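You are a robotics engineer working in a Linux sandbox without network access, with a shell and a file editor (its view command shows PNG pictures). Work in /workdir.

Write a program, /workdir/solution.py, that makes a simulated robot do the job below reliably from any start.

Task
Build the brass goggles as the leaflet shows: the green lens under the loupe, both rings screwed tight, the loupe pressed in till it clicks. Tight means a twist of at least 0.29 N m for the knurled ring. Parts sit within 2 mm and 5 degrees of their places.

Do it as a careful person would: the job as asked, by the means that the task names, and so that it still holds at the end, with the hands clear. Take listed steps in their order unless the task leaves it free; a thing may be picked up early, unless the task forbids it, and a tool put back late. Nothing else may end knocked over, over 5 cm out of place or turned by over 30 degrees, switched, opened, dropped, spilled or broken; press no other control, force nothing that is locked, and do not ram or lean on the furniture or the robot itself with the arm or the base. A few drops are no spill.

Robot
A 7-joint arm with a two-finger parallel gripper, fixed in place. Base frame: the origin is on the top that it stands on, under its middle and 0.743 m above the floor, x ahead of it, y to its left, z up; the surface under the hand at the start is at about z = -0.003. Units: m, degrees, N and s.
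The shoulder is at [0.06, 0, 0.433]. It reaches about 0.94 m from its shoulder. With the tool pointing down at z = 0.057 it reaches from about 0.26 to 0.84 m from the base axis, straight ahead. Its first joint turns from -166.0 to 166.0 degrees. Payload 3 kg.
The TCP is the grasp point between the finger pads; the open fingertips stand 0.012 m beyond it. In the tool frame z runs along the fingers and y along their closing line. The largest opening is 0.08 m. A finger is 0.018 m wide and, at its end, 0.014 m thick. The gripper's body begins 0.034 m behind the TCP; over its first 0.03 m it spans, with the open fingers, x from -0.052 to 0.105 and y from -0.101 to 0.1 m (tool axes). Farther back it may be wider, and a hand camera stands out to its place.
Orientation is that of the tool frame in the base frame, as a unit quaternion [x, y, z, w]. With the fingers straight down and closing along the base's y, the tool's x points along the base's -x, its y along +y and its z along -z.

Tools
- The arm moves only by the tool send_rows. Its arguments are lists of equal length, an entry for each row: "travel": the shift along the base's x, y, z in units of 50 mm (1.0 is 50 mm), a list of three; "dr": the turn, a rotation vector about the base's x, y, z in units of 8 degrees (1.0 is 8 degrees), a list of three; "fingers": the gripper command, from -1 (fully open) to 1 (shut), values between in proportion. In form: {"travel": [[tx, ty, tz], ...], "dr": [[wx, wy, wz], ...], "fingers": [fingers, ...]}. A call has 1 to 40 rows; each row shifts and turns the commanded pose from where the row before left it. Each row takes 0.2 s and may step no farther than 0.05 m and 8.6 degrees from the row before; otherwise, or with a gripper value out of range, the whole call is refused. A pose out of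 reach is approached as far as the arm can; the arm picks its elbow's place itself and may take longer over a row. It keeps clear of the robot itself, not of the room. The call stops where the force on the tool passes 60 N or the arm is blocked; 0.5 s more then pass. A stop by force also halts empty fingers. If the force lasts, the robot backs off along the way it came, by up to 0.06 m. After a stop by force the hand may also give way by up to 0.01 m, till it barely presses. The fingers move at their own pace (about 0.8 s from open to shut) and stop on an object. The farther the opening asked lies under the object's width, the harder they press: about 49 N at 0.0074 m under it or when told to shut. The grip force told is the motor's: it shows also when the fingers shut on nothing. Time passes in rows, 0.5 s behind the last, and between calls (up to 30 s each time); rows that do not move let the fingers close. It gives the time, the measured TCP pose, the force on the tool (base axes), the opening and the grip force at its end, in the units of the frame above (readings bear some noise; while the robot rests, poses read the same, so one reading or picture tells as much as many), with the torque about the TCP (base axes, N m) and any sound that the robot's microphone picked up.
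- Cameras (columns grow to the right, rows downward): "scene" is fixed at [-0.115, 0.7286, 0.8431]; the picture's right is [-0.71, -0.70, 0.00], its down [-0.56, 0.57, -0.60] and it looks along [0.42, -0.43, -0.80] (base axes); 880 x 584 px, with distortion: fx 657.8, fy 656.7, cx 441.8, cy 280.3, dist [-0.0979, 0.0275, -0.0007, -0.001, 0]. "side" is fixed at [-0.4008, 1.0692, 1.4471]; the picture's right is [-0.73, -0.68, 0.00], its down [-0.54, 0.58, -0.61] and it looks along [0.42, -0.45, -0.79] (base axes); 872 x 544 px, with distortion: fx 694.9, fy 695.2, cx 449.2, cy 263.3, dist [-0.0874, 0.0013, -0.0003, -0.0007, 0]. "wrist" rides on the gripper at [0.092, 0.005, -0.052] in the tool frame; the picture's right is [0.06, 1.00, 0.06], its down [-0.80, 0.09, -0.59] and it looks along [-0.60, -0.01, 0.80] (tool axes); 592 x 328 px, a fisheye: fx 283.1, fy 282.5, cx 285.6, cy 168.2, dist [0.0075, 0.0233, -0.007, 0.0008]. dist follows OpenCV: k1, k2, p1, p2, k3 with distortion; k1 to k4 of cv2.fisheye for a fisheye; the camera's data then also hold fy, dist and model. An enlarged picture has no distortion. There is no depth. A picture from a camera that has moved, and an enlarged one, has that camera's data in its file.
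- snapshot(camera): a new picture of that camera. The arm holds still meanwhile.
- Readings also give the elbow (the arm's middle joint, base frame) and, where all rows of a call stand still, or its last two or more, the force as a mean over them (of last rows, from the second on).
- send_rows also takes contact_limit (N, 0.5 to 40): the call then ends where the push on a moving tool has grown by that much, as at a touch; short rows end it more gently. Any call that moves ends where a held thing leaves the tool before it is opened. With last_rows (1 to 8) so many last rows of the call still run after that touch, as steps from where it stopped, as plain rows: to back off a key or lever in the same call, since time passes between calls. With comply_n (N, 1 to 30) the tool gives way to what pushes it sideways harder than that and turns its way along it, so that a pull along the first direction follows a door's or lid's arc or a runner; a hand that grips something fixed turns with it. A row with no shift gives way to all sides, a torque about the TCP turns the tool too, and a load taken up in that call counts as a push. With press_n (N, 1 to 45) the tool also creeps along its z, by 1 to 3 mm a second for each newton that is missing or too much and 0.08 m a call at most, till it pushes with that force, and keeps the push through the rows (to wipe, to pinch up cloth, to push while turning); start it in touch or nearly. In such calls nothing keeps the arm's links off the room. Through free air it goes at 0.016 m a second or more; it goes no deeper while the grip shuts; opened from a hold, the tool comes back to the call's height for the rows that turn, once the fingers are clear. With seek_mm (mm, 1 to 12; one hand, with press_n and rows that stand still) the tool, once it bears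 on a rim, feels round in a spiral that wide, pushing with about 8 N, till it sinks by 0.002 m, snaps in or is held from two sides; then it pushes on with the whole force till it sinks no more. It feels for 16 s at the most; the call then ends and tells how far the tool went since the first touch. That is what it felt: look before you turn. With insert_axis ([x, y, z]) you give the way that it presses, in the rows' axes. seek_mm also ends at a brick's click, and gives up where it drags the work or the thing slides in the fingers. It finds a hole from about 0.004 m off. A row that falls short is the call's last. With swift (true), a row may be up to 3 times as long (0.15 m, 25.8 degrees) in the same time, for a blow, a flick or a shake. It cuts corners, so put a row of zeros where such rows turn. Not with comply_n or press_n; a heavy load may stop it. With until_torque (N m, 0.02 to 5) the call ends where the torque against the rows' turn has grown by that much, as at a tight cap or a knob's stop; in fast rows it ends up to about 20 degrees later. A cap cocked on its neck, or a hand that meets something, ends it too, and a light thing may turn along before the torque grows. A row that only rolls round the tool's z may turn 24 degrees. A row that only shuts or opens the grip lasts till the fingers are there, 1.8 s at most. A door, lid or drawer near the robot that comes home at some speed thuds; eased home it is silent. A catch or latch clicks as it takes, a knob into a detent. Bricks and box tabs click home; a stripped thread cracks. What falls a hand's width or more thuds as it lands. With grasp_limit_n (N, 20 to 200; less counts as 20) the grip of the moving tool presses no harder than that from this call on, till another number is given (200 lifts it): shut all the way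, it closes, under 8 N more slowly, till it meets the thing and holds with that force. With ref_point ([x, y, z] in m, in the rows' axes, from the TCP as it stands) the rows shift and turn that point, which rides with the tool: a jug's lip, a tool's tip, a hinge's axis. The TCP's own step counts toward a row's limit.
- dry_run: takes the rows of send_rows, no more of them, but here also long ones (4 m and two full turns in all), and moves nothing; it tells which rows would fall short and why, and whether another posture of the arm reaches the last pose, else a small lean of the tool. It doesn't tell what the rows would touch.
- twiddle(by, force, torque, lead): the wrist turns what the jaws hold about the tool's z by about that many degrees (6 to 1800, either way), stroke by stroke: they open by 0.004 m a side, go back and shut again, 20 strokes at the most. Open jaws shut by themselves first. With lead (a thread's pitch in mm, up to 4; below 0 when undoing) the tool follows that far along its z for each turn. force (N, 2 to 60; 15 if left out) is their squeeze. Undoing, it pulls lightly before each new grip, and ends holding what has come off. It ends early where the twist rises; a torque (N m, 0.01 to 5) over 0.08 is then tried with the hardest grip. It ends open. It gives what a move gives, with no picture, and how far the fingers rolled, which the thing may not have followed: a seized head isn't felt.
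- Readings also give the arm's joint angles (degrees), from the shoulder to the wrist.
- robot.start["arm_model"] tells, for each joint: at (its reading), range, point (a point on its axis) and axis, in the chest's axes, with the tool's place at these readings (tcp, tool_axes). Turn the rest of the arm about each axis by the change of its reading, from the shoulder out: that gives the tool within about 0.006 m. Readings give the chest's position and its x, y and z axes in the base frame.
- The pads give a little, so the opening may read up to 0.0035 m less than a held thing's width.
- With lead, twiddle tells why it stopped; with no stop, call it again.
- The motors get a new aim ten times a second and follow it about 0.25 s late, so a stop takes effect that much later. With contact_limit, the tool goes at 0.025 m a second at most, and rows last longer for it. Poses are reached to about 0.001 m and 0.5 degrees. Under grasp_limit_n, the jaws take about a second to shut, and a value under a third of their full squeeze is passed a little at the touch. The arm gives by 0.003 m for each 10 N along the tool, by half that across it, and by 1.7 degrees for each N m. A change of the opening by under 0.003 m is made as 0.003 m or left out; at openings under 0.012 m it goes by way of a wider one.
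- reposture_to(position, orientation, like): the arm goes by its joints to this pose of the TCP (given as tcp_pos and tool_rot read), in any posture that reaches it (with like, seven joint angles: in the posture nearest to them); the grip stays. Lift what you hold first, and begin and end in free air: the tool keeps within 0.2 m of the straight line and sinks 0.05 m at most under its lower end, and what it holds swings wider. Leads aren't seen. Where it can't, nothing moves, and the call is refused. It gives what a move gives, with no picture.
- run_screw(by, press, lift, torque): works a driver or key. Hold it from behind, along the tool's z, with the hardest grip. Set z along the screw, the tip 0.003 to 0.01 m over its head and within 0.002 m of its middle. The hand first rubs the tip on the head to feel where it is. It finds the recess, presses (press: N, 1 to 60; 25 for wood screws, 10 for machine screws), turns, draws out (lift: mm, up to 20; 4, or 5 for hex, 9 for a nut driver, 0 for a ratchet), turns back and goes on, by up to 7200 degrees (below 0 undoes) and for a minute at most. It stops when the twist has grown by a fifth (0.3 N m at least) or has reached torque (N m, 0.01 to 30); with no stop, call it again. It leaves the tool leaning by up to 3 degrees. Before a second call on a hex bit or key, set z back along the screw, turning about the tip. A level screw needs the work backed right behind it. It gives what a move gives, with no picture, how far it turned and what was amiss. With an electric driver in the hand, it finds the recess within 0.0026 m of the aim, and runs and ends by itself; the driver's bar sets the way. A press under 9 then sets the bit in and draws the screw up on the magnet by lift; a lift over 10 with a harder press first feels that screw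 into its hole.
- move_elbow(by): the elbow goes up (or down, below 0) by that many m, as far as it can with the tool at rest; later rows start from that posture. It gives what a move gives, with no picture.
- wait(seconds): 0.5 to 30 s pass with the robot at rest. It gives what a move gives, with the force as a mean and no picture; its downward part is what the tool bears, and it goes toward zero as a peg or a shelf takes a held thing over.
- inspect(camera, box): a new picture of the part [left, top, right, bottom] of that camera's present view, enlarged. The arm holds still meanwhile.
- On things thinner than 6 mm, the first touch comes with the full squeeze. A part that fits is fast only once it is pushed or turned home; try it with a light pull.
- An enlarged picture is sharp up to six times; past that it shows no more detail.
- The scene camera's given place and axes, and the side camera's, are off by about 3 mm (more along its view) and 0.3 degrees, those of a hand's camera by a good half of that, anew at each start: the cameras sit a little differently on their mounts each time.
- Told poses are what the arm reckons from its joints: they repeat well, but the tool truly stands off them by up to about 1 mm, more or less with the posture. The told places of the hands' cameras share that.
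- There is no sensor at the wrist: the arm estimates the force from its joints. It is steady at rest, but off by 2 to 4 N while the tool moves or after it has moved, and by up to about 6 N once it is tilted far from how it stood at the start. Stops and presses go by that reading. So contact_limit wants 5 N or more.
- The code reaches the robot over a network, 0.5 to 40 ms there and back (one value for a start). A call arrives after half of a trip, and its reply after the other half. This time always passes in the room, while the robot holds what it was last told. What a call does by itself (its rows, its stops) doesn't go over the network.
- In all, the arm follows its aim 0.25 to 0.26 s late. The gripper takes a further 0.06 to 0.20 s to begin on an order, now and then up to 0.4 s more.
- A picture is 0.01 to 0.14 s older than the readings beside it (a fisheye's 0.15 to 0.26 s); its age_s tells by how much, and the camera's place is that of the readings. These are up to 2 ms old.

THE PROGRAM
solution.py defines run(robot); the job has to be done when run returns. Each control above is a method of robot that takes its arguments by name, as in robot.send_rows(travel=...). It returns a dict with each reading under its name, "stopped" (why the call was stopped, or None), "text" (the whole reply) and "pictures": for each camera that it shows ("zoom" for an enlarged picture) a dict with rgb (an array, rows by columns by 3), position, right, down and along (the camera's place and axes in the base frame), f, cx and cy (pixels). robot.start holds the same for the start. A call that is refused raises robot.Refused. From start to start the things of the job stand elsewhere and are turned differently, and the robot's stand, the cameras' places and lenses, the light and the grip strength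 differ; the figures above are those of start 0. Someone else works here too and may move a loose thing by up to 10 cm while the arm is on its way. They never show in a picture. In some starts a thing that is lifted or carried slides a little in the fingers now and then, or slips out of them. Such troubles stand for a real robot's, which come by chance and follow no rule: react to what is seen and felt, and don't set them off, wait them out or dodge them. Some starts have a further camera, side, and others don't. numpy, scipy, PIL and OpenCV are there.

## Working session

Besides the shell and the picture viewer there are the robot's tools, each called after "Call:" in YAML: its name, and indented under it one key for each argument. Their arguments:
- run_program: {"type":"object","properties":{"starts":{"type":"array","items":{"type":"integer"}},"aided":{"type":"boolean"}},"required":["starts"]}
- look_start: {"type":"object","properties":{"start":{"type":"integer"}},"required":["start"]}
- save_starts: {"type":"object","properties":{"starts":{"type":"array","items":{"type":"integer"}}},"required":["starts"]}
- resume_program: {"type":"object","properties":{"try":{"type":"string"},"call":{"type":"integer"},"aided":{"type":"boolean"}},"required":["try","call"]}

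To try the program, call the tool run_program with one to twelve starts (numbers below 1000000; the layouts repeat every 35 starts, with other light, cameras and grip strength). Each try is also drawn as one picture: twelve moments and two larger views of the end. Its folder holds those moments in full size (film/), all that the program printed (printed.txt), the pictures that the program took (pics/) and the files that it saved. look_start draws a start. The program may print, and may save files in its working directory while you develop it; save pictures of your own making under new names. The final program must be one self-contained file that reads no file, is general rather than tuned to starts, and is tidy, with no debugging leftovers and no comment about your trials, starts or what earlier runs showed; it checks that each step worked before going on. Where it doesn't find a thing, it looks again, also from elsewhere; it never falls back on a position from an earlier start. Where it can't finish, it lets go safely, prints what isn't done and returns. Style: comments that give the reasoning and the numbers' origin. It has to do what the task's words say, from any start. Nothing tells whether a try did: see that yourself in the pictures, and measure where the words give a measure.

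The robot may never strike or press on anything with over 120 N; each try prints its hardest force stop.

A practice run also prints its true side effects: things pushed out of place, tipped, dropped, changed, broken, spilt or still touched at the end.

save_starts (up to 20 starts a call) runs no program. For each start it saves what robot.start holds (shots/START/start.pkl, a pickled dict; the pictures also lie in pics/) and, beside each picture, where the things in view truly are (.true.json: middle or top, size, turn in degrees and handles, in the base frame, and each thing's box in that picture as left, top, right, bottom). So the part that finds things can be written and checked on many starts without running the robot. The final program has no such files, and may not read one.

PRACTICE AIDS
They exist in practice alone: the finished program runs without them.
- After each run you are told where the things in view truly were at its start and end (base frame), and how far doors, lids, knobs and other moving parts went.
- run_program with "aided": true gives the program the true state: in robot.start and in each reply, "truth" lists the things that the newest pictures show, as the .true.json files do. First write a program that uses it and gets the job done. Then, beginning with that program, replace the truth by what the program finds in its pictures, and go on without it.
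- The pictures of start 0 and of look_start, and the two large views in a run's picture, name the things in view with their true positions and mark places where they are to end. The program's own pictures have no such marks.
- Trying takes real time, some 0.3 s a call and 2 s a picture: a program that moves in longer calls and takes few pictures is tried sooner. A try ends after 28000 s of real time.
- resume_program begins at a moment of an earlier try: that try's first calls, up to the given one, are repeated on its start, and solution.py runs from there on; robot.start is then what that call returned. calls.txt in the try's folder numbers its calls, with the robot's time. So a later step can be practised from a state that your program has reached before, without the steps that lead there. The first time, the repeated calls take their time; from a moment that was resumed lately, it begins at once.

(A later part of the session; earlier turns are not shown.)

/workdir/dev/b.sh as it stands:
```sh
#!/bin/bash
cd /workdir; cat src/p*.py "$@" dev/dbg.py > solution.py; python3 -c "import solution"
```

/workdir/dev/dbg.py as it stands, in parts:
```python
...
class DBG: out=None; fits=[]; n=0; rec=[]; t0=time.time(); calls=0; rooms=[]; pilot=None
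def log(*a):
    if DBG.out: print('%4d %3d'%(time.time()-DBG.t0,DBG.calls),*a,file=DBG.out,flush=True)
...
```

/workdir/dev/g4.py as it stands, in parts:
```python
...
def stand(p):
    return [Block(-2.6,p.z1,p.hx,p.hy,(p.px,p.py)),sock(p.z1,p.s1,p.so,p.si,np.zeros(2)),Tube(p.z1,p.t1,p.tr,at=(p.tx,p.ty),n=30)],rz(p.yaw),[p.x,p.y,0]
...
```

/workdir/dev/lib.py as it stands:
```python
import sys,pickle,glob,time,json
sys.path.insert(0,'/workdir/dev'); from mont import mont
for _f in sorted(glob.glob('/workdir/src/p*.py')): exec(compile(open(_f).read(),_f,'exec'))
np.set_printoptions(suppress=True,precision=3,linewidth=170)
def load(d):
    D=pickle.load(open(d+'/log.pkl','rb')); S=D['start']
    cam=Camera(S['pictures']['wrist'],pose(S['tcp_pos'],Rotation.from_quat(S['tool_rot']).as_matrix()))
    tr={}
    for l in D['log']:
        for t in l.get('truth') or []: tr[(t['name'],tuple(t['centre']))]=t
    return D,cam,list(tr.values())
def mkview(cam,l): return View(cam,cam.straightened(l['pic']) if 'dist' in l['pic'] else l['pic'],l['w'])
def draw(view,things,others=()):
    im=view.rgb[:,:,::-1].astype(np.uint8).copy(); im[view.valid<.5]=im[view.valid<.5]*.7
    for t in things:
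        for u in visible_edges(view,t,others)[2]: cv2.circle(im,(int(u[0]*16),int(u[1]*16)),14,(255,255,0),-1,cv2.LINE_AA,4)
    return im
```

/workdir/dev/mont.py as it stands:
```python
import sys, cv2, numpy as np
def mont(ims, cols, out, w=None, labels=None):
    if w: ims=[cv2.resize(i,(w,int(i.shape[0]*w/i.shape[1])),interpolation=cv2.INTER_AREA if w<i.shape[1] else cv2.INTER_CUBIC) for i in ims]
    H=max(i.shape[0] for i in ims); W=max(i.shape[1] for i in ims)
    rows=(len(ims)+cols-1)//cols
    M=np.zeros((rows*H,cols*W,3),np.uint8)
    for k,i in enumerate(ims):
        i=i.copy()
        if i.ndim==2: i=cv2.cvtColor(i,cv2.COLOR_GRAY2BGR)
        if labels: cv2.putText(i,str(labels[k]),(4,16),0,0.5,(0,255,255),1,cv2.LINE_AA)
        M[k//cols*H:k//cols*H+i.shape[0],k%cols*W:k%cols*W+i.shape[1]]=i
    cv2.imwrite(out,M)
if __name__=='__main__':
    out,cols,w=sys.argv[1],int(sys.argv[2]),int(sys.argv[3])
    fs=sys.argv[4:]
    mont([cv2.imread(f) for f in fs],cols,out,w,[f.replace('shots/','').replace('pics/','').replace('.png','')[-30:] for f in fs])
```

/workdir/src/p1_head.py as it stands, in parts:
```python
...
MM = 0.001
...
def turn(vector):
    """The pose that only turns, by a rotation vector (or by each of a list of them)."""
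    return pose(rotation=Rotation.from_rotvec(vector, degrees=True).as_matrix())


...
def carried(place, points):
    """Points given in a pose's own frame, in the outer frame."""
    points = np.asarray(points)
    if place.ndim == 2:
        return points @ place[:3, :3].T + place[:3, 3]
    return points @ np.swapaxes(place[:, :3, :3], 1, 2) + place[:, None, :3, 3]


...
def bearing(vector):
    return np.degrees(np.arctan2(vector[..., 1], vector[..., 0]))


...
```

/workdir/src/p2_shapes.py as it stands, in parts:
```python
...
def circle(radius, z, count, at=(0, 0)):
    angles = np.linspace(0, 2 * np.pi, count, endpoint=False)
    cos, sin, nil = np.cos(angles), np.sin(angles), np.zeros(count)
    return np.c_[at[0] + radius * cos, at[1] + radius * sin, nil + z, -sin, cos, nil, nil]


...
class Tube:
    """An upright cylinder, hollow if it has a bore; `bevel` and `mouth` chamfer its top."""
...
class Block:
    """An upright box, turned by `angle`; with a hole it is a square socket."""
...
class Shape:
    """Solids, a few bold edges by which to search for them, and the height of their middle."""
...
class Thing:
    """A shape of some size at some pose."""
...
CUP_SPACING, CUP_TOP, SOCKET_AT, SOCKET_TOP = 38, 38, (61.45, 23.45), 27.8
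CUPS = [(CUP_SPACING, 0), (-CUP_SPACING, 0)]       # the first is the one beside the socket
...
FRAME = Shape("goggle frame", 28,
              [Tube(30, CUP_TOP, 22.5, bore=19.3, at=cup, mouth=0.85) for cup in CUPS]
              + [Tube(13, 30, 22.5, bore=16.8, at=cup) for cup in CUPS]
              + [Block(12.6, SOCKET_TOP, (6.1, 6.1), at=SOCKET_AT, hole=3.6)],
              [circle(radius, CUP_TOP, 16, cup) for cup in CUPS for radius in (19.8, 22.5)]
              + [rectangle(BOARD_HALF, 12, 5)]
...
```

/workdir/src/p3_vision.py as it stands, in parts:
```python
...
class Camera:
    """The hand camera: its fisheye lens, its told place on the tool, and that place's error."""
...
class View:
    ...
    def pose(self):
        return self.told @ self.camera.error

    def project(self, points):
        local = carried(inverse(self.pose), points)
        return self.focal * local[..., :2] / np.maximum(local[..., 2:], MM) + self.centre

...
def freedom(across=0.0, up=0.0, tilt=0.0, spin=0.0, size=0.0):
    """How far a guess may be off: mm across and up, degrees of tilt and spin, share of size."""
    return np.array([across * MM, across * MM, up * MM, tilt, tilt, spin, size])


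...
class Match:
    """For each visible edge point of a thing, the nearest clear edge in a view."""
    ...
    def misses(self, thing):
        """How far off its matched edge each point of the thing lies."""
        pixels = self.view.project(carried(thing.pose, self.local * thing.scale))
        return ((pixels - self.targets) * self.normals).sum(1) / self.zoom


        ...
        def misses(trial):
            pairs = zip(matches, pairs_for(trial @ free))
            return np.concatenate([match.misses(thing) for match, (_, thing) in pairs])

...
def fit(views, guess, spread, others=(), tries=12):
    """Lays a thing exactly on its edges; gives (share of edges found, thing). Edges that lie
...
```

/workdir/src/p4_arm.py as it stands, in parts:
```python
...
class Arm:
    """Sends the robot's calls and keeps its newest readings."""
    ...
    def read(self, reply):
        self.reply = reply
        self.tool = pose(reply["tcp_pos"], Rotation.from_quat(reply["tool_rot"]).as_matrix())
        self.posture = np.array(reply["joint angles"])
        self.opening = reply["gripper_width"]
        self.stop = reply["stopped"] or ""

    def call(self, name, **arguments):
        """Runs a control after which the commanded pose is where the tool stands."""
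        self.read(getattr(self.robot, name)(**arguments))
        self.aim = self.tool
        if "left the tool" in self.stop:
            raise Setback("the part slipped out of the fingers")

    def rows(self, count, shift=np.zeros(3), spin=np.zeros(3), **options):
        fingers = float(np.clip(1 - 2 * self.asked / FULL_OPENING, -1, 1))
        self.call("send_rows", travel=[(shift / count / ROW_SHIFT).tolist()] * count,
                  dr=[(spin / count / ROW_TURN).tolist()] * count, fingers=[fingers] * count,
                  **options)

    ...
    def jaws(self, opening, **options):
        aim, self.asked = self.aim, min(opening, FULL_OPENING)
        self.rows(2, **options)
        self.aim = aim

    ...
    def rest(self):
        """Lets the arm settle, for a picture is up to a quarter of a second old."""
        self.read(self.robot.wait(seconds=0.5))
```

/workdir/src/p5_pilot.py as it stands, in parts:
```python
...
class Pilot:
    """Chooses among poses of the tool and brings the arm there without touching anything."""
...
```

```bash
cd /workdir && grep -n "FIT" runs/010_start0/out.txt | cut -d' ' -f3- | awk '{printf "%s %s %s %s | ", $2,$3,$4,$5}'; echo; grep twid runs/010_start0/out.txt | cut -c1-250; tail -52 runs/010_start0/out.txt | grep -v repo | sed "s/{'stopped': .stopped in row/STOP/; s/the force on the tool changed by as much.*/F/; s/'contact_limit'/cl/" | cut -c1-220;  tail -22 runs/010_start2/out.txt | grep -v "^  File\|^    "| cut -c1-200
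```

```text
67 FIT#1 0.55 goggle | 67 FIT#2 0.49 goggle | FIT#3 0.91 loupe stand | FIT#4 0.75 loupe [333.1 | FIT#5 0.85 green lens | FIT#6 0.82 green lens | FIT#7 0.53 goggle frame | FIT#8 0.86 green lens | FIT#9 0.85 green lens | FIT#10 0.88 red lens | FIT#11 0.74 red lens | FIT#12 0.56 goggle frame | FIT#13 0.85 red lens | FIT#14 0.90 red lens | FIT#15 0.89 lens guard | FIT#16 0.85 lens guard | FIT#17 0.58 goggle frame | FIT#18 0.90 lens guard | FIT#19 0.90 lens guard | FIT#20 0.87 lens guard | FIT#21 0.86 lens guard | FIT#22 0.73 goggle frame | FIT#23 0.88 lens guard | FIT#24 0.96 lens guard | FIT#25 0.84 knurled ring | FIT#26 0.76 knurled ring | FIT#27 0.68 goggle frame | FIT#28 0.80 knurled ring | FIT#29 0.82 knurled ring | FIT#30 0.76 knurled ring | FIT#31 0.86 knurled ring | FIT#32 0.75 knurled ring | FIT#33 0.63 goggle frame | FIT#34 0.80 knurled ring | FIT#35 0.80 knurled ring | FIT#36 0.80 knurled ring | FIT#37 0.88 loupe [333.2 | FIT#38 0.88 loupe [332.8 | FIT#39 0.84 loupe stand | FIT#40 0.81 loupe [385. | FIT#41 0.81 loupe [383.9 | FIT#42 0.82 loupe [384.2 | FIT#43 0.86 loupe [383.5 | FIT#44 0.00 goggle frame | FIT#45 0.91 loupe [307.2 | FIT#46 0.76 loupe [307.4 | 
 349 217 twid t389  {'by': 720, 'force': 20, 'torque': 0.4, 'lead': 1.5} p [282.5 346.   47.4] F [1.3, 0.3, 0.9] Tz -0.05 w67.3/0 {'fingers rolled': 720.0, 'strokes': 5}
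 406 218 twid t427  {'by': 720, 'force': 20, 'torque': 0.4, 'lead': 1.5} p [282.9 346.3  45.8] F [1.3, -0.4, 0.0] Tz 0.05 w68.0/0 {'stopped': 'the twist at the wrist rose to the torque asked for', 'fingers rolled': 378.0, 'strokes': 4}
 532 255 twid t534  {'by': 720, 'force': 20, 'torque': 0.4, 'lead': 1.5} p [276.3 424.8  47. ] F [-0.2, -1.4, -0.2] Tz -0.02 w67.0/0 {'fingers rolled': 720.0, 'strokes': 6}
 590 256 twid t572  {'by': 720, 'force': 20, 'torque': 0.4, 'lead': 1.5} p [276.8 424.8  45.7] F [-0.4, -2.1, 0.4] Tz -0.03 w67.7/0 {'stopped': 'the twist at the wrist rose to the torque asked for', 'fingers rolled': 325.0, 'strokes': 5}
 594 261 weigh 288 ok 160 best 0.7 tilt 5 q [  47   26   12  138  -16   21 -164] 0.5s
 598 264 FIT#36 0.80 knurled ring [277.1 425.2  31.2] tilt0.6 yaw2.5 d [-0.7  0.4  0.6] r [-0.2 -0.5 -0. ] s1.035
 600 264 weigh 48 ok 11 best 1.2 tilt 52 q [  28   29    7  143  -63   58 -186] 0.2s
 600 264 grips [ 2.8  2.8  3.2  3.6  7.6 11.5  2.8  2.8  3.2  3.6  7.6 11.5] [inf inf inf inf 3.4 1.2 inf 3.4 2.5 2.1 1.3 1.3]
 600 264 weigh 12 ok 6 best 10.8 tilt 17 q [  33   25  -10  157  127   22 -177] 0.1s
 604 270 FIT#37 0.88 loupe [333.2 152.7   1.9] tilt87.0 yaw-13.8 d [ 0.  -0.4  0.4] r [-0.4  0.3 -0.2] s1.035
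 605 271 send t596 [0. 0. 0.]  p [312.3  79.5  73.9] F [0.0, 1.6, 0.4] Tz 0.11 w22.1/0 
 606 272 send t598 [  4.7  16.2 -53.7] {cl: 7} p [316.6  95.8  20.3] F [0.9, -0.8, -0.7] Tz 0.05 w22.1/0 
 606 273 send t600 [ 0.7  2.4 -7.7] {cl: 7} p [317.4  97.7  12.7] F [-0.7, -2.2, -1.4] Tz 0.14 w22.1/0 
 607 274 send t601 [0. 0. 0.] {'grasp_limit_n': 50} p [317.3  97.7  12.6] F [-0.7, -2.1, -1.4] Tz 0.14 w11.9/49 
 608 275 send t603 [ 0.  0. 50.]  p [317.4  97.6  62.7] F [-2.0, 1.1, -0.7] Tz -0.04 w11.9/49 
 609 277 FIT#38 0.88 loupe [332.8 152.8  51.8] tilt87.4 yaw-13.7 d [-0.   0.2 -0.3] r [ 0.5 -0.3  0.2] s1.035
 610 277 weigh 4 ok 2 best 3.1 tilt 70 q [ 62  40 -15 135 -48  65 -10] 0.1s
 616 284 FIT#39 0.84 loupe stand [384.3 102.9  -2.9] tilt0.1 yaw-85.9 d [ 0.   0.2 -0. ] r [ 0. -0. -0.] s1.035
 617 286 FIT#40 0.81 loupe [385.  102.2  43.9] tilt0.7 yaw51.4 d [ 0.4 -0.4  0.1] r [-0.4 -0.5  2.2] s1.035
 618 287 send t616 [  0.3   0.5 -19.3] {cl: 7} p [383.2 110.5  82. ] F [-1.8, -4.3, 1.9] Tz -0.1 w11.9/49 
 619 288 send t618 [  0.    0.  -14.9] {cl: 9} p [382.4 111.3  68.1] F [-1.9, -4.2, 2.3] Tz -0.06 w11.9/49 
 620 289 send t620 [0. 0. 0.]  p [382.8 111.1  67.1] F [-0.5, -2.3, 0.5] Tz -0.19 w21.8/0 
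 620 290 send t621 [ 0.  0. 50.]  p [382.9 111.  117.3] F [-2.2, -5.2, -1.6] Tz -0.16 w21.8/0 
 621 291 send t623 [0. 0. 0.]  p [382.9 110.9 117.1] F [-2.3, -5.0, -1.7] Tz -0.15 w79.9/0 
 621 291 weigh 288 ok 160 best 1.3 tilt 10 q [ 23  18  -4 155 -41  12 -30] 0.5s
 624 297 weigh 288 ok 155 best 1.8 tilt 5 q [ -19   18   24  158  -62   13 -189] 0.5s
 628 300 weigh 288 ok 156 best 2.9 tilt 20 q [  34   19  -19  149 -141    6 -186] 0.4s
 631 304 FIT#41 0.81 loupe [383.9 102.3  10.7] tilt6.4 yaw48.8 d [ 2.4  2.3 -0.2] r [-4.8  4.3 -0.6] s1.035
 632 304 weigh 420 ok 160 best 5.8 tilt 6 q [  -5   17   17  156  -38   14 -179] 0.7s
 635 309 FIT#42 0.82 loupe [384.2 102.3  11.4] tilt6.3 yaw49.1 d [ 0.3 -0.1  0.7] r [0.1 0.1 0.3] s1.035
 635 310 send t649 [0. 0. 0.]  p [391.9 111.6 125. ] F [0.9, -0.6, -0.4] Tz 0.05 w21.8/0 
 636 311 send t652 [ -3.7  -5.  -55.8] {cl: 7} p [388.2 107.3  68.8] F [-1.8, -0.7, 1.6] Tz 0.19 w21.8/0 
 637 312 send t653 [-0.6 -0.7 -8.1] {cl: 7} p [388.2 106.4  60.3] F [-0.9, -0.4, 1.2] Tz 0.23 w21.8/0 
 637 313 send t655 [0. 0. 0.] {'grasp_limit_n': 200} p [388.1 106.5  60.3] F [-0.3, -0.2, 0.9] Tz 0.23 w13.3/48 
 638 314 send t656 [ 0.  0. 50.]  p [387.7 106.5 110.3] F [1.4, -2.0, 0.3] Tz -0.08 w13.3/49 
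 640 316 FIT#43 0.86 loupe [383.5 101.7  60.5] tilt6.8 yaw49.2 d [-0.4 -0.5 -0.3] r [-0.1  0.8  0.3] s1.035
 645 320 FIT#44 0.00 goggle frame [279.7 385.   -3.3] tilt0.0 yaw-87.4 d [0. 0. 0.] r [0. 0. 0.] s1.035
 647 322 FIT#45 0.91 loupe [307.2 322.8  47.3] tilt0.5 yaw137.3 d [0.2 0.2 0. ] r [ 0.3 -0.1  0. ] s1.035
 648 323 send t669 [  0.   0. -19.] {cl: 7} p [306.2 323.2  77.8] F [0.1, -0.5, 0.6] Tz 0.12 w13.3/49 
 653 324 send t671 [  0.    0.  -14.9] {cl: 9} p [306.7 323.2  65.9] F [-1.4, -2.7, 4.1] Tz 0.11 w13.3/48 STOP 10: F
 658 325 send t673 [0. 0. 0.] {'press_n': 20} p [306.5 323.6  64.7] F [-3.0, -3.8, 20.8] Tz 0.1 w13.3/49 {'heard': 'snap'}
 662 326 send t676 [0. 0. 0.] {'press_n': 45} p [307.2 323.9  64.7] F [-7.3, -9.5, 43.8] Tz 0.14 w13.3/48 
 664 327 send t677 [0. 0. 0.]  p [307.2 323.7  64.5] F [-1.7, -2.4, 0.1] Tz 0.1 w23.5/0 
 665 328 send t679 [ 0.  0. 50.]  p [305.3 323.6  99.1] F [-1.4, -0.3, 1.7] Tz 0.06 w23.5/0 
 665 329 send t680 [0. 0. 0.]  p [305.4 323.7  99. ] F [-1.5, -0.4, 1.7] Tz 0.06 w79.9/0 
 666 329 weigh 288 ok 160 best 0.4 tilt 5 q [ 75  21 -19 152  14   7  73] 0.5s
 668 332 weigh 288 ok 160 best 1.0 tilt 5 q [ 53  20   3 150  25   5 -73] 0.5s
 671 335 weigh 288 ok 160 best 1.3 tilt 5 q [  53   18    0  151    7   14 -162] 0.5s
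 679 338 FIT#46 0.76 loupe [307.4 323.4  14.9] tilt0.1 yaw137.6 d [-0.4  0.1 -0.2] r [-0.1  0.1  0.3] s1.035
 202  99 send t213 [-0.3 -1.1 -8. ] {'contact_limit': 7} p [ 102.9 -787.2   14.2] F [2.4, -0.1, 0.4] Tz -0.07 w47.1/0 
 203 100 send t214 [0. 0. 0.] {'grasp_limit_n': 35} p [ 102.6 -787.1   13.9] F [0.7, -1.2, 0.2] Tz -0.11 w36.5/32 
 204 101 send t216 [ 0.  0. 50.]  p [ 102.8 -786.9   63.4] F [-0.4, -1.2, -0.1] Tz -0.18 w36.5/33 
 205 103 FIT#6 0.82 green lens [ 102.2 -789.5   43.4] tilt0.1 yaw-1.5 d [-0.1 -0.9  0.8] r [ 0.2 -0.4  0. ] s1.004
 205 103 weigh 36 ok 0 best inf tilt 8 q [0 0 0 0 0 0 0] 0.1s
 205 103 SETBACK the hand finds no room there
 205 103 Traceback (most recent call last):
<run_path>.Setback: the hand finds no room there
```

View /workdir/runs/010_start0/film.png

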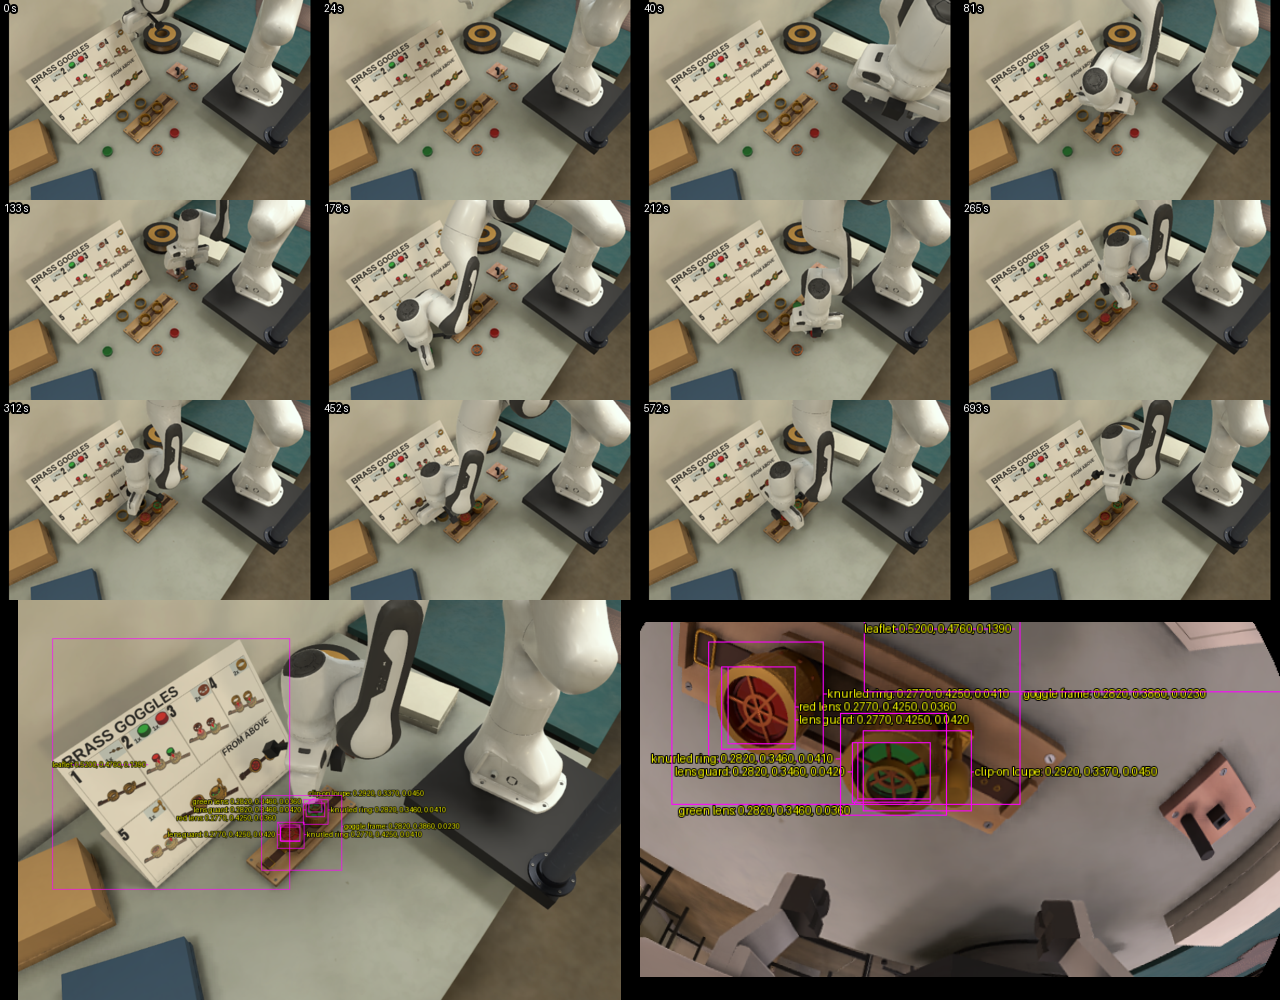

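```bash
cd /workdir
cat > dev/x1.py <<'E'
def run(robot):
    a=Arm(robot); DBG.pilot=Pilot(a,Camera(robot.snapshot(camera="wrist")["pictures"]["wrist"], a.tool),{})
    def tr():
        r=robot.snapshot(camera='wrist'); log([(t['name'][-5:],t['yaw'],t['centre'][2],{k:v for k,v in t.items() if k not in('name','centre','size','yaw','tilt','foot_top_z','box')}) for t in r['truth'] if abs(t['centre'][1]-.36)<.03 and abs(t['centre'][0]-.28)<.02])
    tr()
    for tq in(.4,.5,.6,.8,1.,1.3,1.7,2.2):
        a.call('twiddle',by=90,force=20,torque=tq,lead=1.5); tr()
E
dev/b.sh dev/x1.py
```

```text
(no output)
```

Call:
resume_program:
  try: "010_start0"
  call: 218
  aided: true

```text
start 0: the program ran to its end; ended at 573 s after 18 calls; force stops 0; side effects: the hand isn't clear of gg ring; picture: runs/011_start0/film.png
truly, at the start (base frame, m): red lens middle [0.151, 0.378, 0.005], turned -117.0 degrees; lens guard middle [0.151, 0.482, 0.003], turned -40.0 degrees; green lens middle [0.285, 0.625, 0.005], turned -166.0 degrees; lens guard middle [0.255, 0.128, 0.003], turned 128.0 degrees; knurled ring middle [0.371, 0.475, 0.007], turned 155.0 degrees; knurled ring middle [0.362, 0.376, 0.007], turned 155.0 degrees; clip-on loupe middle [0.341, 0.12, 0.015], turned 164.0 degrees; leaflet middle [0.52, 0.476, 0.139], turned -85.0 degrees; gold filament spool middle [0.603, -0.013, 0.027], turned -89.0 degrees; goggle frame middle [0.282, 0.386, 0.023], turned -86.0 degrees; rivet box middle [0.374, -0.119, 0.021], turned 14.0 degrees
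truly, at the end (base frame, m): red lens middle [0.277, 0.425, 0.036], turned -163.0 degrees; lens guard middle [0.281, 0.347, 0.042], turned -87.0 degrees; green lens middle [0.281, 0.347, 0.036], turned -171.0 degrees; lens guard middle [0.278, 0.425, 0.042], turned 88.0 degrees; knurled ring middle [0.371, 0.475, 0.007], turned 155.0 degrees; knurled ring middle [0.281, 0.347, 0.041], turned -63.0 degrees; clip-on loupe middle [0.341, 0.12, 0.015], turned 164.0 degrees; goggle frame middle [0.282, 0.386, 0.023], turned -87.0 degrees; leaflet middle [0.52, 0.476, 0.139], turned -85.0 degrees
```

```bash
cd /workdir && cut -c1-270 runs/011*/out.txt
```

```text
 256   1 ROOM 0
 256   2 [('guard', -87.0, 0.042, {}), (' lens', -166.0, 0.036, {}), (' ring', -55.0, 0.041, {}), ('frame', -86.0, 0.023, {})]
 278   3 twid t441  {'by': 90, 'force': 20, 'torque': 0.4, 'lead': 1.5} p [282.7 346.6  45.8] F [-2.3, -1.6, 1.5] Tz -0.03 w67.3/0 {'stopped': 'the twist at the wrist rose to the torque asked for', 'fingers rolled': 2.0, 'strokes': 2}
 279   4 [('guard', -86.0, 0.042, {}), (' lens', -165.0, 0.036, {}), (' ring', -58.0, 0.041, {}), ('frame', -85.0, 0.023, {})]
 318   5 twid t461  {'by': 90, 'force': 20, 'torque': 0.5, 'lead': 1.5} p [282.3 345.5  46.2] F [-1.0, -1.0, 1.3] Tz 0.02 w67.3/0 {'fingers rolled': 90.0, 'strokes': 2}
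 319   6 [('guard', -87.0, 0.042, {}), (' lens', -168.0, 0.036, {}), (' ring', -60.0, 0.041, {}), ('frame', -87.0, 0.023, {})]
 343   7 twid t476  {'by': 90, 'force': 20, 'torque': 0.6, 'lead': 1.5} p [282.3 345.1  46.1] F [-2.0, -1.5, 1.0] Tz 0.01 w68.0/0 {'fingers rolled': 90.0, 'strokes': 2}
 344   8 [('guard', -87.0, 0.042, {}), (' lens', -168.0, 0.036, {}), (' ring', -60.0, 0.041, {}), ('frame', -86.0, 0.023, {})]
 382   9 twid t500  {'by': 90, 'force': 20, 'torque': 0.8, 'lead': 1.5} p [281.1 346.4  45.9] F [-1.8, -0.8, 0.3] Tz 0.03 w67.3/0 {'fingers rolled': 90.0, 'strokes': 2}
 382  10 [('guard', -87.0, 0.042, {}), (' lens', -169.0, 0.036, {}), (' ring', -61.0, 0.041, {}), ('frame', -87.0, 0.023, {})]
 406  11 twid t514  {'by': 90, 'force': 20, 'torque': 1.0, 'lead': 1.5} p [281.1 345.8  45.4] F [0.0, -1.9, 2.1] Tz 0.01 w68.3/0 {'fingers rolled': 90.0, 'strokes': 2}
 406  12 [('guard', -87.0, 0.042, {}), (' lens', -169.0, 0.036, {}), (' ring', -62.0, 0.041, {}), ('frame', -87.0, 0.023, {})]
 441  13 twid t536  {'by': 90, 'force': 20, 'torque': 1.3, 'lead': 1.5} p [281.3 346.2  45.6] F [-0.6, -0.6, 1.1] Tz 0.01 w67.7/0 {'fingers rolled': 90.0, 'strokes': 2}
 441  14 [('guard', -87.0, 0.042, {}), (' lens', -170.0, 0.036, {}), (' ring', -62.0, 0.041, {}), ('frame', -87.0, 0.023, {})]
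 464  15 twid t550  {'by': 90, 'force': 20, 'torque': 1.7, 'lead': 1.5} p [281.6 347.   46.2] F [1.1, -2.1, -0.1] Tz 0.05 w68.3/0 {'fingers rolled': 90.0, 'strokes': 2}
 465  16 [('guard', -87.0, 0.042, {}), (' lens', -171.0, 0.036, {}), (' ring', -63.0, 0.041, {}), ('frame', -87.0, 0.023, {})]
 496  17 twid t572  {'by': 90, 'force': 20, 'torque': 2.2, 'lead': 1.5} p [281.2 347.1  45.9] F [-0.9, -2.0, -0.4] Tz 0.06 w67.3/0 {'fingers rolled': 90.0, 'strokes': 2}
 497  18 [('guard', -87.0, 0.042, {}), (' lens', -171.0, 0.036, {}), (' ring', -63.0, 0.041, {}), ('frame', -87.0, 0.023, {})]
```

```bash
cd /workdir && cat > dev/x1.py <<'E'
def run(robot):
    a=Arm(robot); DBG.pilot=Pilot(a,Camera(robot.snapshot(camera="wrist")["pictures"]["wrist"], a.tool),{})
    def tr():
        r=robot.snapshot(camera='wrist'); return [(t['name'][-5:],t['yaw']) for t in r['truth'] if abs(t['centre'][1]-.36)<.03 and abs(t['centre'][0]-.28)<.02 and t['name'][-4:] in('ring','rame')]
    a.rows(2,spin=60*Z); a.rows(1,spin=-5*Z); a.rest(); log('X free',a.reply['wrist_torque'])
    for f in(20,200):
        a.jaws(0,grasp_limit_n=f); a.rest(); log('X grip',f,a.reply['wrist_torque'],tr()); h=bearing(a.tool[:3,0]); o=[]
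        for d in(1,1,1,1,1,1,1,1,2,2,2,4,4,8):
            a.rows(1,spin=-d*Z); o.append('%.1f:%.2f%s'%(h-bearing(a.tool[:3,0]),a.reply['wrist_torque'][2],a.reply.get('heard') or ''))
        log('X',*o,tr(),a.reply['force'],a.reply['finger_force'])
        a.jaws(.062); a.rest(); log('X open',a.reply['wrist_torque'],tr())
E
dev/b.sh dev/x1.py; python3 - <<'E'
import pickle
D=pickle.load(open('/workdir/runs/011_start0/rec.pkl','rb'))
for n,k,r in D['rec'][2:5:2]: print(r['text'][:420].replace('\n',' | '))
E
```

```text
Traceback (most recent call last):
  File "<stdin>", line 2, in <module>
FileNotFoundError: [Errno 2] No such file or directory: '/workdir/runs/011_start0/rec.pkl'
```

Call:
resume_program:
  try: "010_start0"
  call: 218
  aided: true

```text
start 0: the program ran to its end; ended at 428 s after 2 calls; force stops 0; side effects: the hand isn't clear of gg ring; picture: runs/012_start0/film.png
truly, at the start (base frame, m): red lens middle [0.151, 0.378, 0.005], turned -117.0 degrees; lens guard middle [0.151, 0.482, 0.003], turned -40.0 degrees; green lens middle [0.285, 0.625, 0.005], turned -166.0 degrees; lens guard middle [0.255, 0.128, 0.003], turned 128.0 degrees; knurled ring middle [0.371, 0.475, 0.007], turned 155.0 degrees; knurled ring middle [0.362, 0.376, 0.007], turned 155.0 degrees; clip-on loupe middle [0.341, 0.12, 0.015], turned 164.0 degrees; leaflet middle [0.52, 0.476, 0.139], turned -85.0 degrees; gold filament spool middle [0.603, -0.013, 0.027], turned -89.0 degrees; goggle frame middle [0.282, 0.386, 0.023], turned -86.0 degrees; rivet box middle [0.374, -0.119, 0.021], turned 14.0 degrees
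truly, at the end (base frame, m): red lens middle [0.276, 0.424, 0.036], turned -160.0 degrees; lens guard middle [0.281, 0.346, 0.042], turned -87.0 degrees; green lens middle [0.282, 0.346, 0.036], turned -166.0 degrees; lens guard middle [0.276, 0.424, 0.042], turned 94.0 degrees; knurled ring middle [0.371, 0.475, 0.007], turned 155.0 degrees; knurled ring middle [0.281, 0.346, 0.041], turned -55.0 degrees; clip-on loupe middle [0.341, 0.12, 0.015], turned 164.0 degrees; goggle frame middle [0.282, 0.385, 0.023], turned -86.0 degrees; leaflet middle [0.52, 0.476, 0.139], turned -85.0 degrees
CRASH
```

```bash
cd /workdir && grep " X" runs/012*/out.txt | cut -c1-300
```

```text
(no output)
```

```bash
cd /workdir && ls runs/012_start0 runs/010_start0 | grep -v "^f0"; tail -2 runs/012*/out.txt | cut -c1-200; sed -i 's/a.rows(2,spin=60\*Z)/a.rows(8,spin=60*Z)/' dev/x1.py; dev/b.sh dev/x1.py
```

```text
runs/010_start0:
calls.txt
film
film.png
out.txt
pics
plan48.jpg
plan67.jpg
plan74.jpg
printed.txt
room.png
solution.py

runs/012_start0:
calls.txt
film
film.png
out.txt
pics
printed.txt
room.png
solution.py
Refused: row 1 steps farther than a row can; nothing moved
```

Call:
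resume_program:
  try: "010_start0"
  call: 218
  aided: true

```text
start 0: the program ran to its end; ended at 463 s after 46 calls; force stops 0; side effects: the hand isn't clear of gg ring; picture: runs/013_start0/film.png
truly, at the start (base frame, m): red lens middle [0.151, 0.378, 0.005], turned -117.0 degrees; lens guard middle [0.151, 0.482, 0.003], turned -40.0 degrees; green lens middle [0.285, 0.625, 0.005], turned -166.0 degrees; lens guard middle [0.255, 0.128, 0.003], turned 128.0 degrees; knurled ring middle [0.371, 0.475, 0.007], turned 155.0 degrees; knurled ring middle [0.362, 0.376, 0.007], turned 155.0 degrees; clip-on loupe middle [0.341, 0.12, 0.015], turned 164.0 degrees; leaflet middle [0.52, 0.476, 0.139], turned -85.0 degrees; gold filament spool middle [0.603, -0.013, 0.027], turned -89.0 degrees; goggle frame middle [0.282, 0.386, 0.023], turned -86.0 degrees; rivet box middle [0.374, -0.119, 0.021], turned 14.0 degrees
truly, at the end (base frame, m): red lens middle [0.278, 0.425, 0.036], turned -161.0 degrees; lens guard middle [0.281, 0.346, 0.042], turned -87.0 degrees; green lens middle [0.282, 0.346, 0.036], turned -167.0 degrees; lens guard middle [0.278, 0.425, 0.042], turned 94.0 degrees; knurled ring middle [0.371, 0.475, 0.007], turned 155.0 degrees; knurled ring middle [0.281, 0.346, 0.041], turned -71.0 degrees; clip-on loupe middle [0.341, 0.12, 0.015], turned 164.0 degrees; goggle frame middle [0.282, 0.386, 0.023], turned -87.0 degrees; leaflet middle [0.52, 0.476, 0.139], turned -85.0 degrees
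```

```bash
cd /workdir && grep " X" runs/013*/out.txt | cut -c1-300
```

```text
  57   4 X free [0.13, -0.09, -0.06]
  62   7 X grip 20 [0.17, -0.06, -0.1] [(' ring', -55.0), ('frame', -86.0)]
  86  22 X 0.7:0.10 1.5:0.12 2.7:0.07 3.3:0.10 4.6:0.10 5.7:0.06 6.9:0.00 7.7:0.08 9.2:0.45 11.0:0.54 12.8:0.52 16.8:0.50 21.1:0.53 29.8:0.19 [(' ring', -58.0), ('frame', -87.0)] [-1.5, 1.9, 1.9] 16.5
  89  25 X open [0.0, -0.02, 0.06] [(' ring', -58.0), ('frame', -87.0)]
  93  28 X grip 200 [-0.21, -0.11, 0.05] [(' ring', -58.0), ('frame', -87.0)]
 115  43 X 0.9:0.21 1.8:0.22 2.8:0.28 3.4:0.59 4.1:0.61 5.3:0.58 6.3:0.67 7.0:0.74 9.0:0.80 10.6:0.88 12.6:0.92 16.1:1.20 20.1:1.07 -330.8:0.53 [(' ring', -71.0), ('frame', -87.0)] [-0.4, -3.4, 3.2] 48.8
 117  46 X open [0.09, 0.14, 0.0] [(' ring', -71.0), ('frame', -87.0)]
```

```bash
cd /workdir
cat > /tmp/a.py <<'E'
exec(open('dev/lib.py').read())
S=pickle.load(open('shots/0/start.pkl','rb'))
cam=Camera(S['pictures']['wrist'],pose(S['tcp_pos'],Rotation.from_quat(S['tool_rot']).as_matrix()))
cam.error=pose(np.array([-0.539,0.136,1.156])*MM)@turn([-0.23,0.117,0.009])
L=pickle.load(open('runs/005_start0/log.pkl','rb'))[6:13]+pickle.load(open('runs/004_start0/log.pkl','rb'))[0:8:2]
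V=[mkview(cam,l) for l in L]
sh=Shape('f',28,[Tube(13.6,38,22.5,bore=19.3,at=c,mouth=.85) for c in CUPS]+[Tube(27,30,19.3,bore=16.8,at=c) for c in CUPS]+[Block(12.6,27.8,(6.1,6.1),at=SOCKET_AT,hole=3.6)],[FRAME.outline])
frame=Thing(sh,pose((.27917,.38596,-.0028))@turn(-86.01*Z),1.0347); ims=[]
for v in V:
    s,f=fit([v],frame,freedom(1,.5,0,.5),tries=1); print('%.2f'%s,end=' ')
    m=Match(v,f,(),.35*MM); ok=(m.weights>.4)&(np.abs(m.misses(f))<.25*MM); im=v.rgb[:,:,::-1].astype(np.uint8).copy()
    for u,o in zip(v.project(carried(f.pose,m.local*f.scale)),ok): cv2.circle(im,(int(u[0]*16),int(u[1]*16)),16,(255,255,0) if o else (255,0,255),-1,cv2.LINE_AA,4)
    ims.append(im)
mont([ims[5],ims[9],ims[10]],3,'my/o.png',592)
E
python3 /tmp/a.py
```

```text
0.70 0.65 0.64 0.69 0.69 0.68 0.67 0.74 0.73 0.68 0.69 
```

View /workdir/my/o.png

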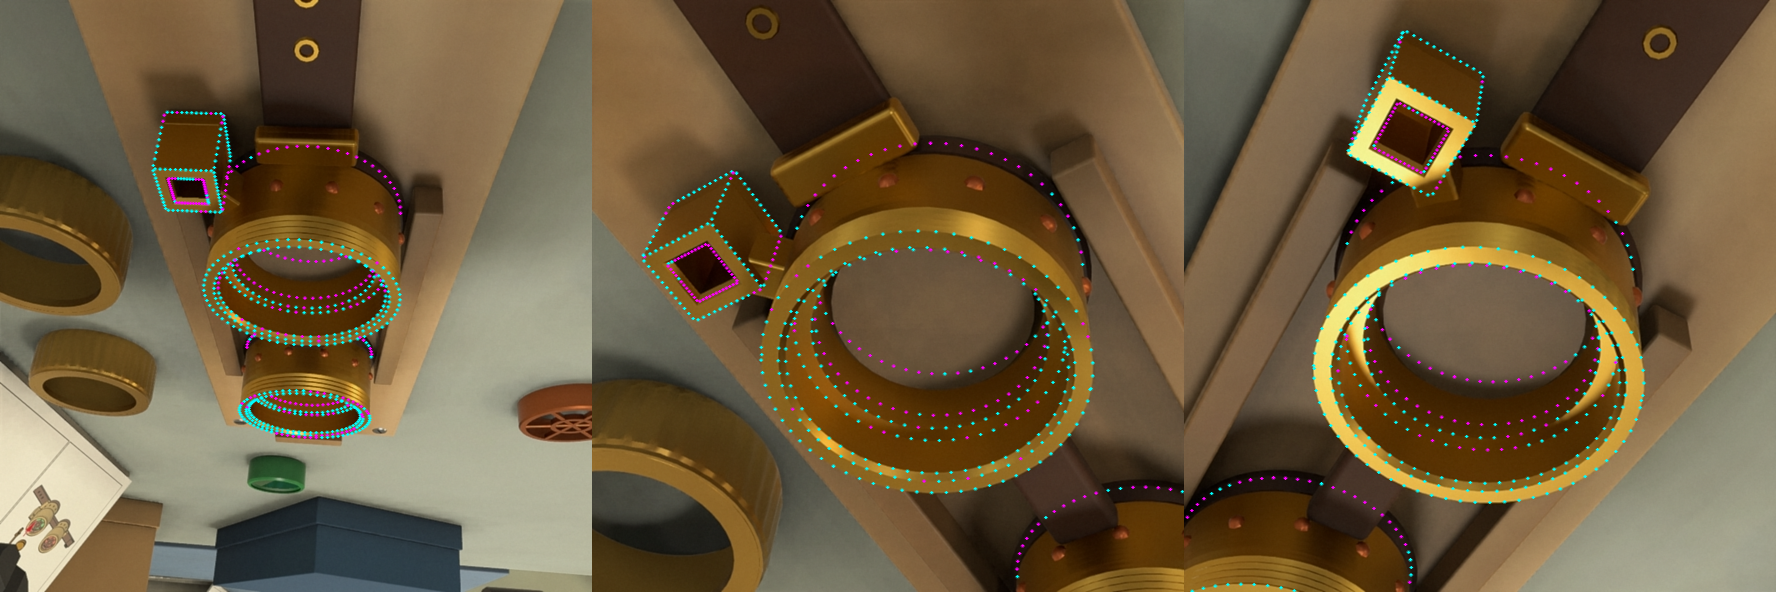

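```bash
cd /workdir && cat >> /tmp/a.py <<'E'
def mk(low=13.6,l2=27,hole=3.6,b=16.8,sl=12.6,gr=23.6): return Shape('f',28,[Tube(low,38,22.5,bore=19.3,at=c,mouth=.85) for c in CUPS]+[Tube(l2,30,19.3,bore=b,at=c) for c in CUPS]+[Block(sl,27.8,(6.1,6.1),at=SOCKET_AT,hole=hole)],[FRAME.outline])
F=[fit([v],frame,freedom(1,.5,0,.5),tries=1)[1] for v in V]
def sc(**k):
    sh=mk(**k); r=[]
    for v,f in zip(V,F):
        f=Thing(sh,f.pose,f.size); m=Match(v,f,(),.35*MM); r.append(((m.weights>.4)&(np.abs(m.misses(f))<.2*MM)).mean())
    return np.mean(r)
P={}
for key,vals in(('low',np.arange(13,19,.4)),('l2',np.arange(13,29.6,.5)),('hole',np.arange(3,4.6,.15))):
    r=[sc(**{**P,key:x}) for x in vals]; P[key]=vals[np.argmax(r)]; print('\n',key,P[key],np.round(r,2))
E
python3 /tmp/a.py
```

```text
0.70 0.65 0.64 0.69 0.69 0.68 0.67 0.74 0.73 0.68 0.69 
 low 17.000000000000004 [0.68 0.68 0.68 0.68 0.68 0.68 0.68 0.69 0.69 0.7  0.71 0.71 0.69 0.68 0.68]

 l2 19.5 [0.74 0.74 0.75 0.75 0.75 0.75 0.75 0.75 0.75 0.76 0.76 0.76 0.76 0.76 0.76 0.76 0.74 0.73 0.72 0.72 0.72 0.72 0.72 0.72 0.72 0.72 0.71 0.71 0.71 0.71 0.71 0.71 0.71
 0.72]

 hole 4.049999999999999 [0.77 0.77 0.77 0.77 0.76 0.77 0.81 0.82 0.79 0.77 0.76]
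```

```bash
cd /workdir && python3 dev/mont.py my/o.png 4 420 runs/010_start0/f0{33_0,36_0,38_0,40_0,41_1,44_0,45_0,46_1}.jpg
```

```text
(no output)
```

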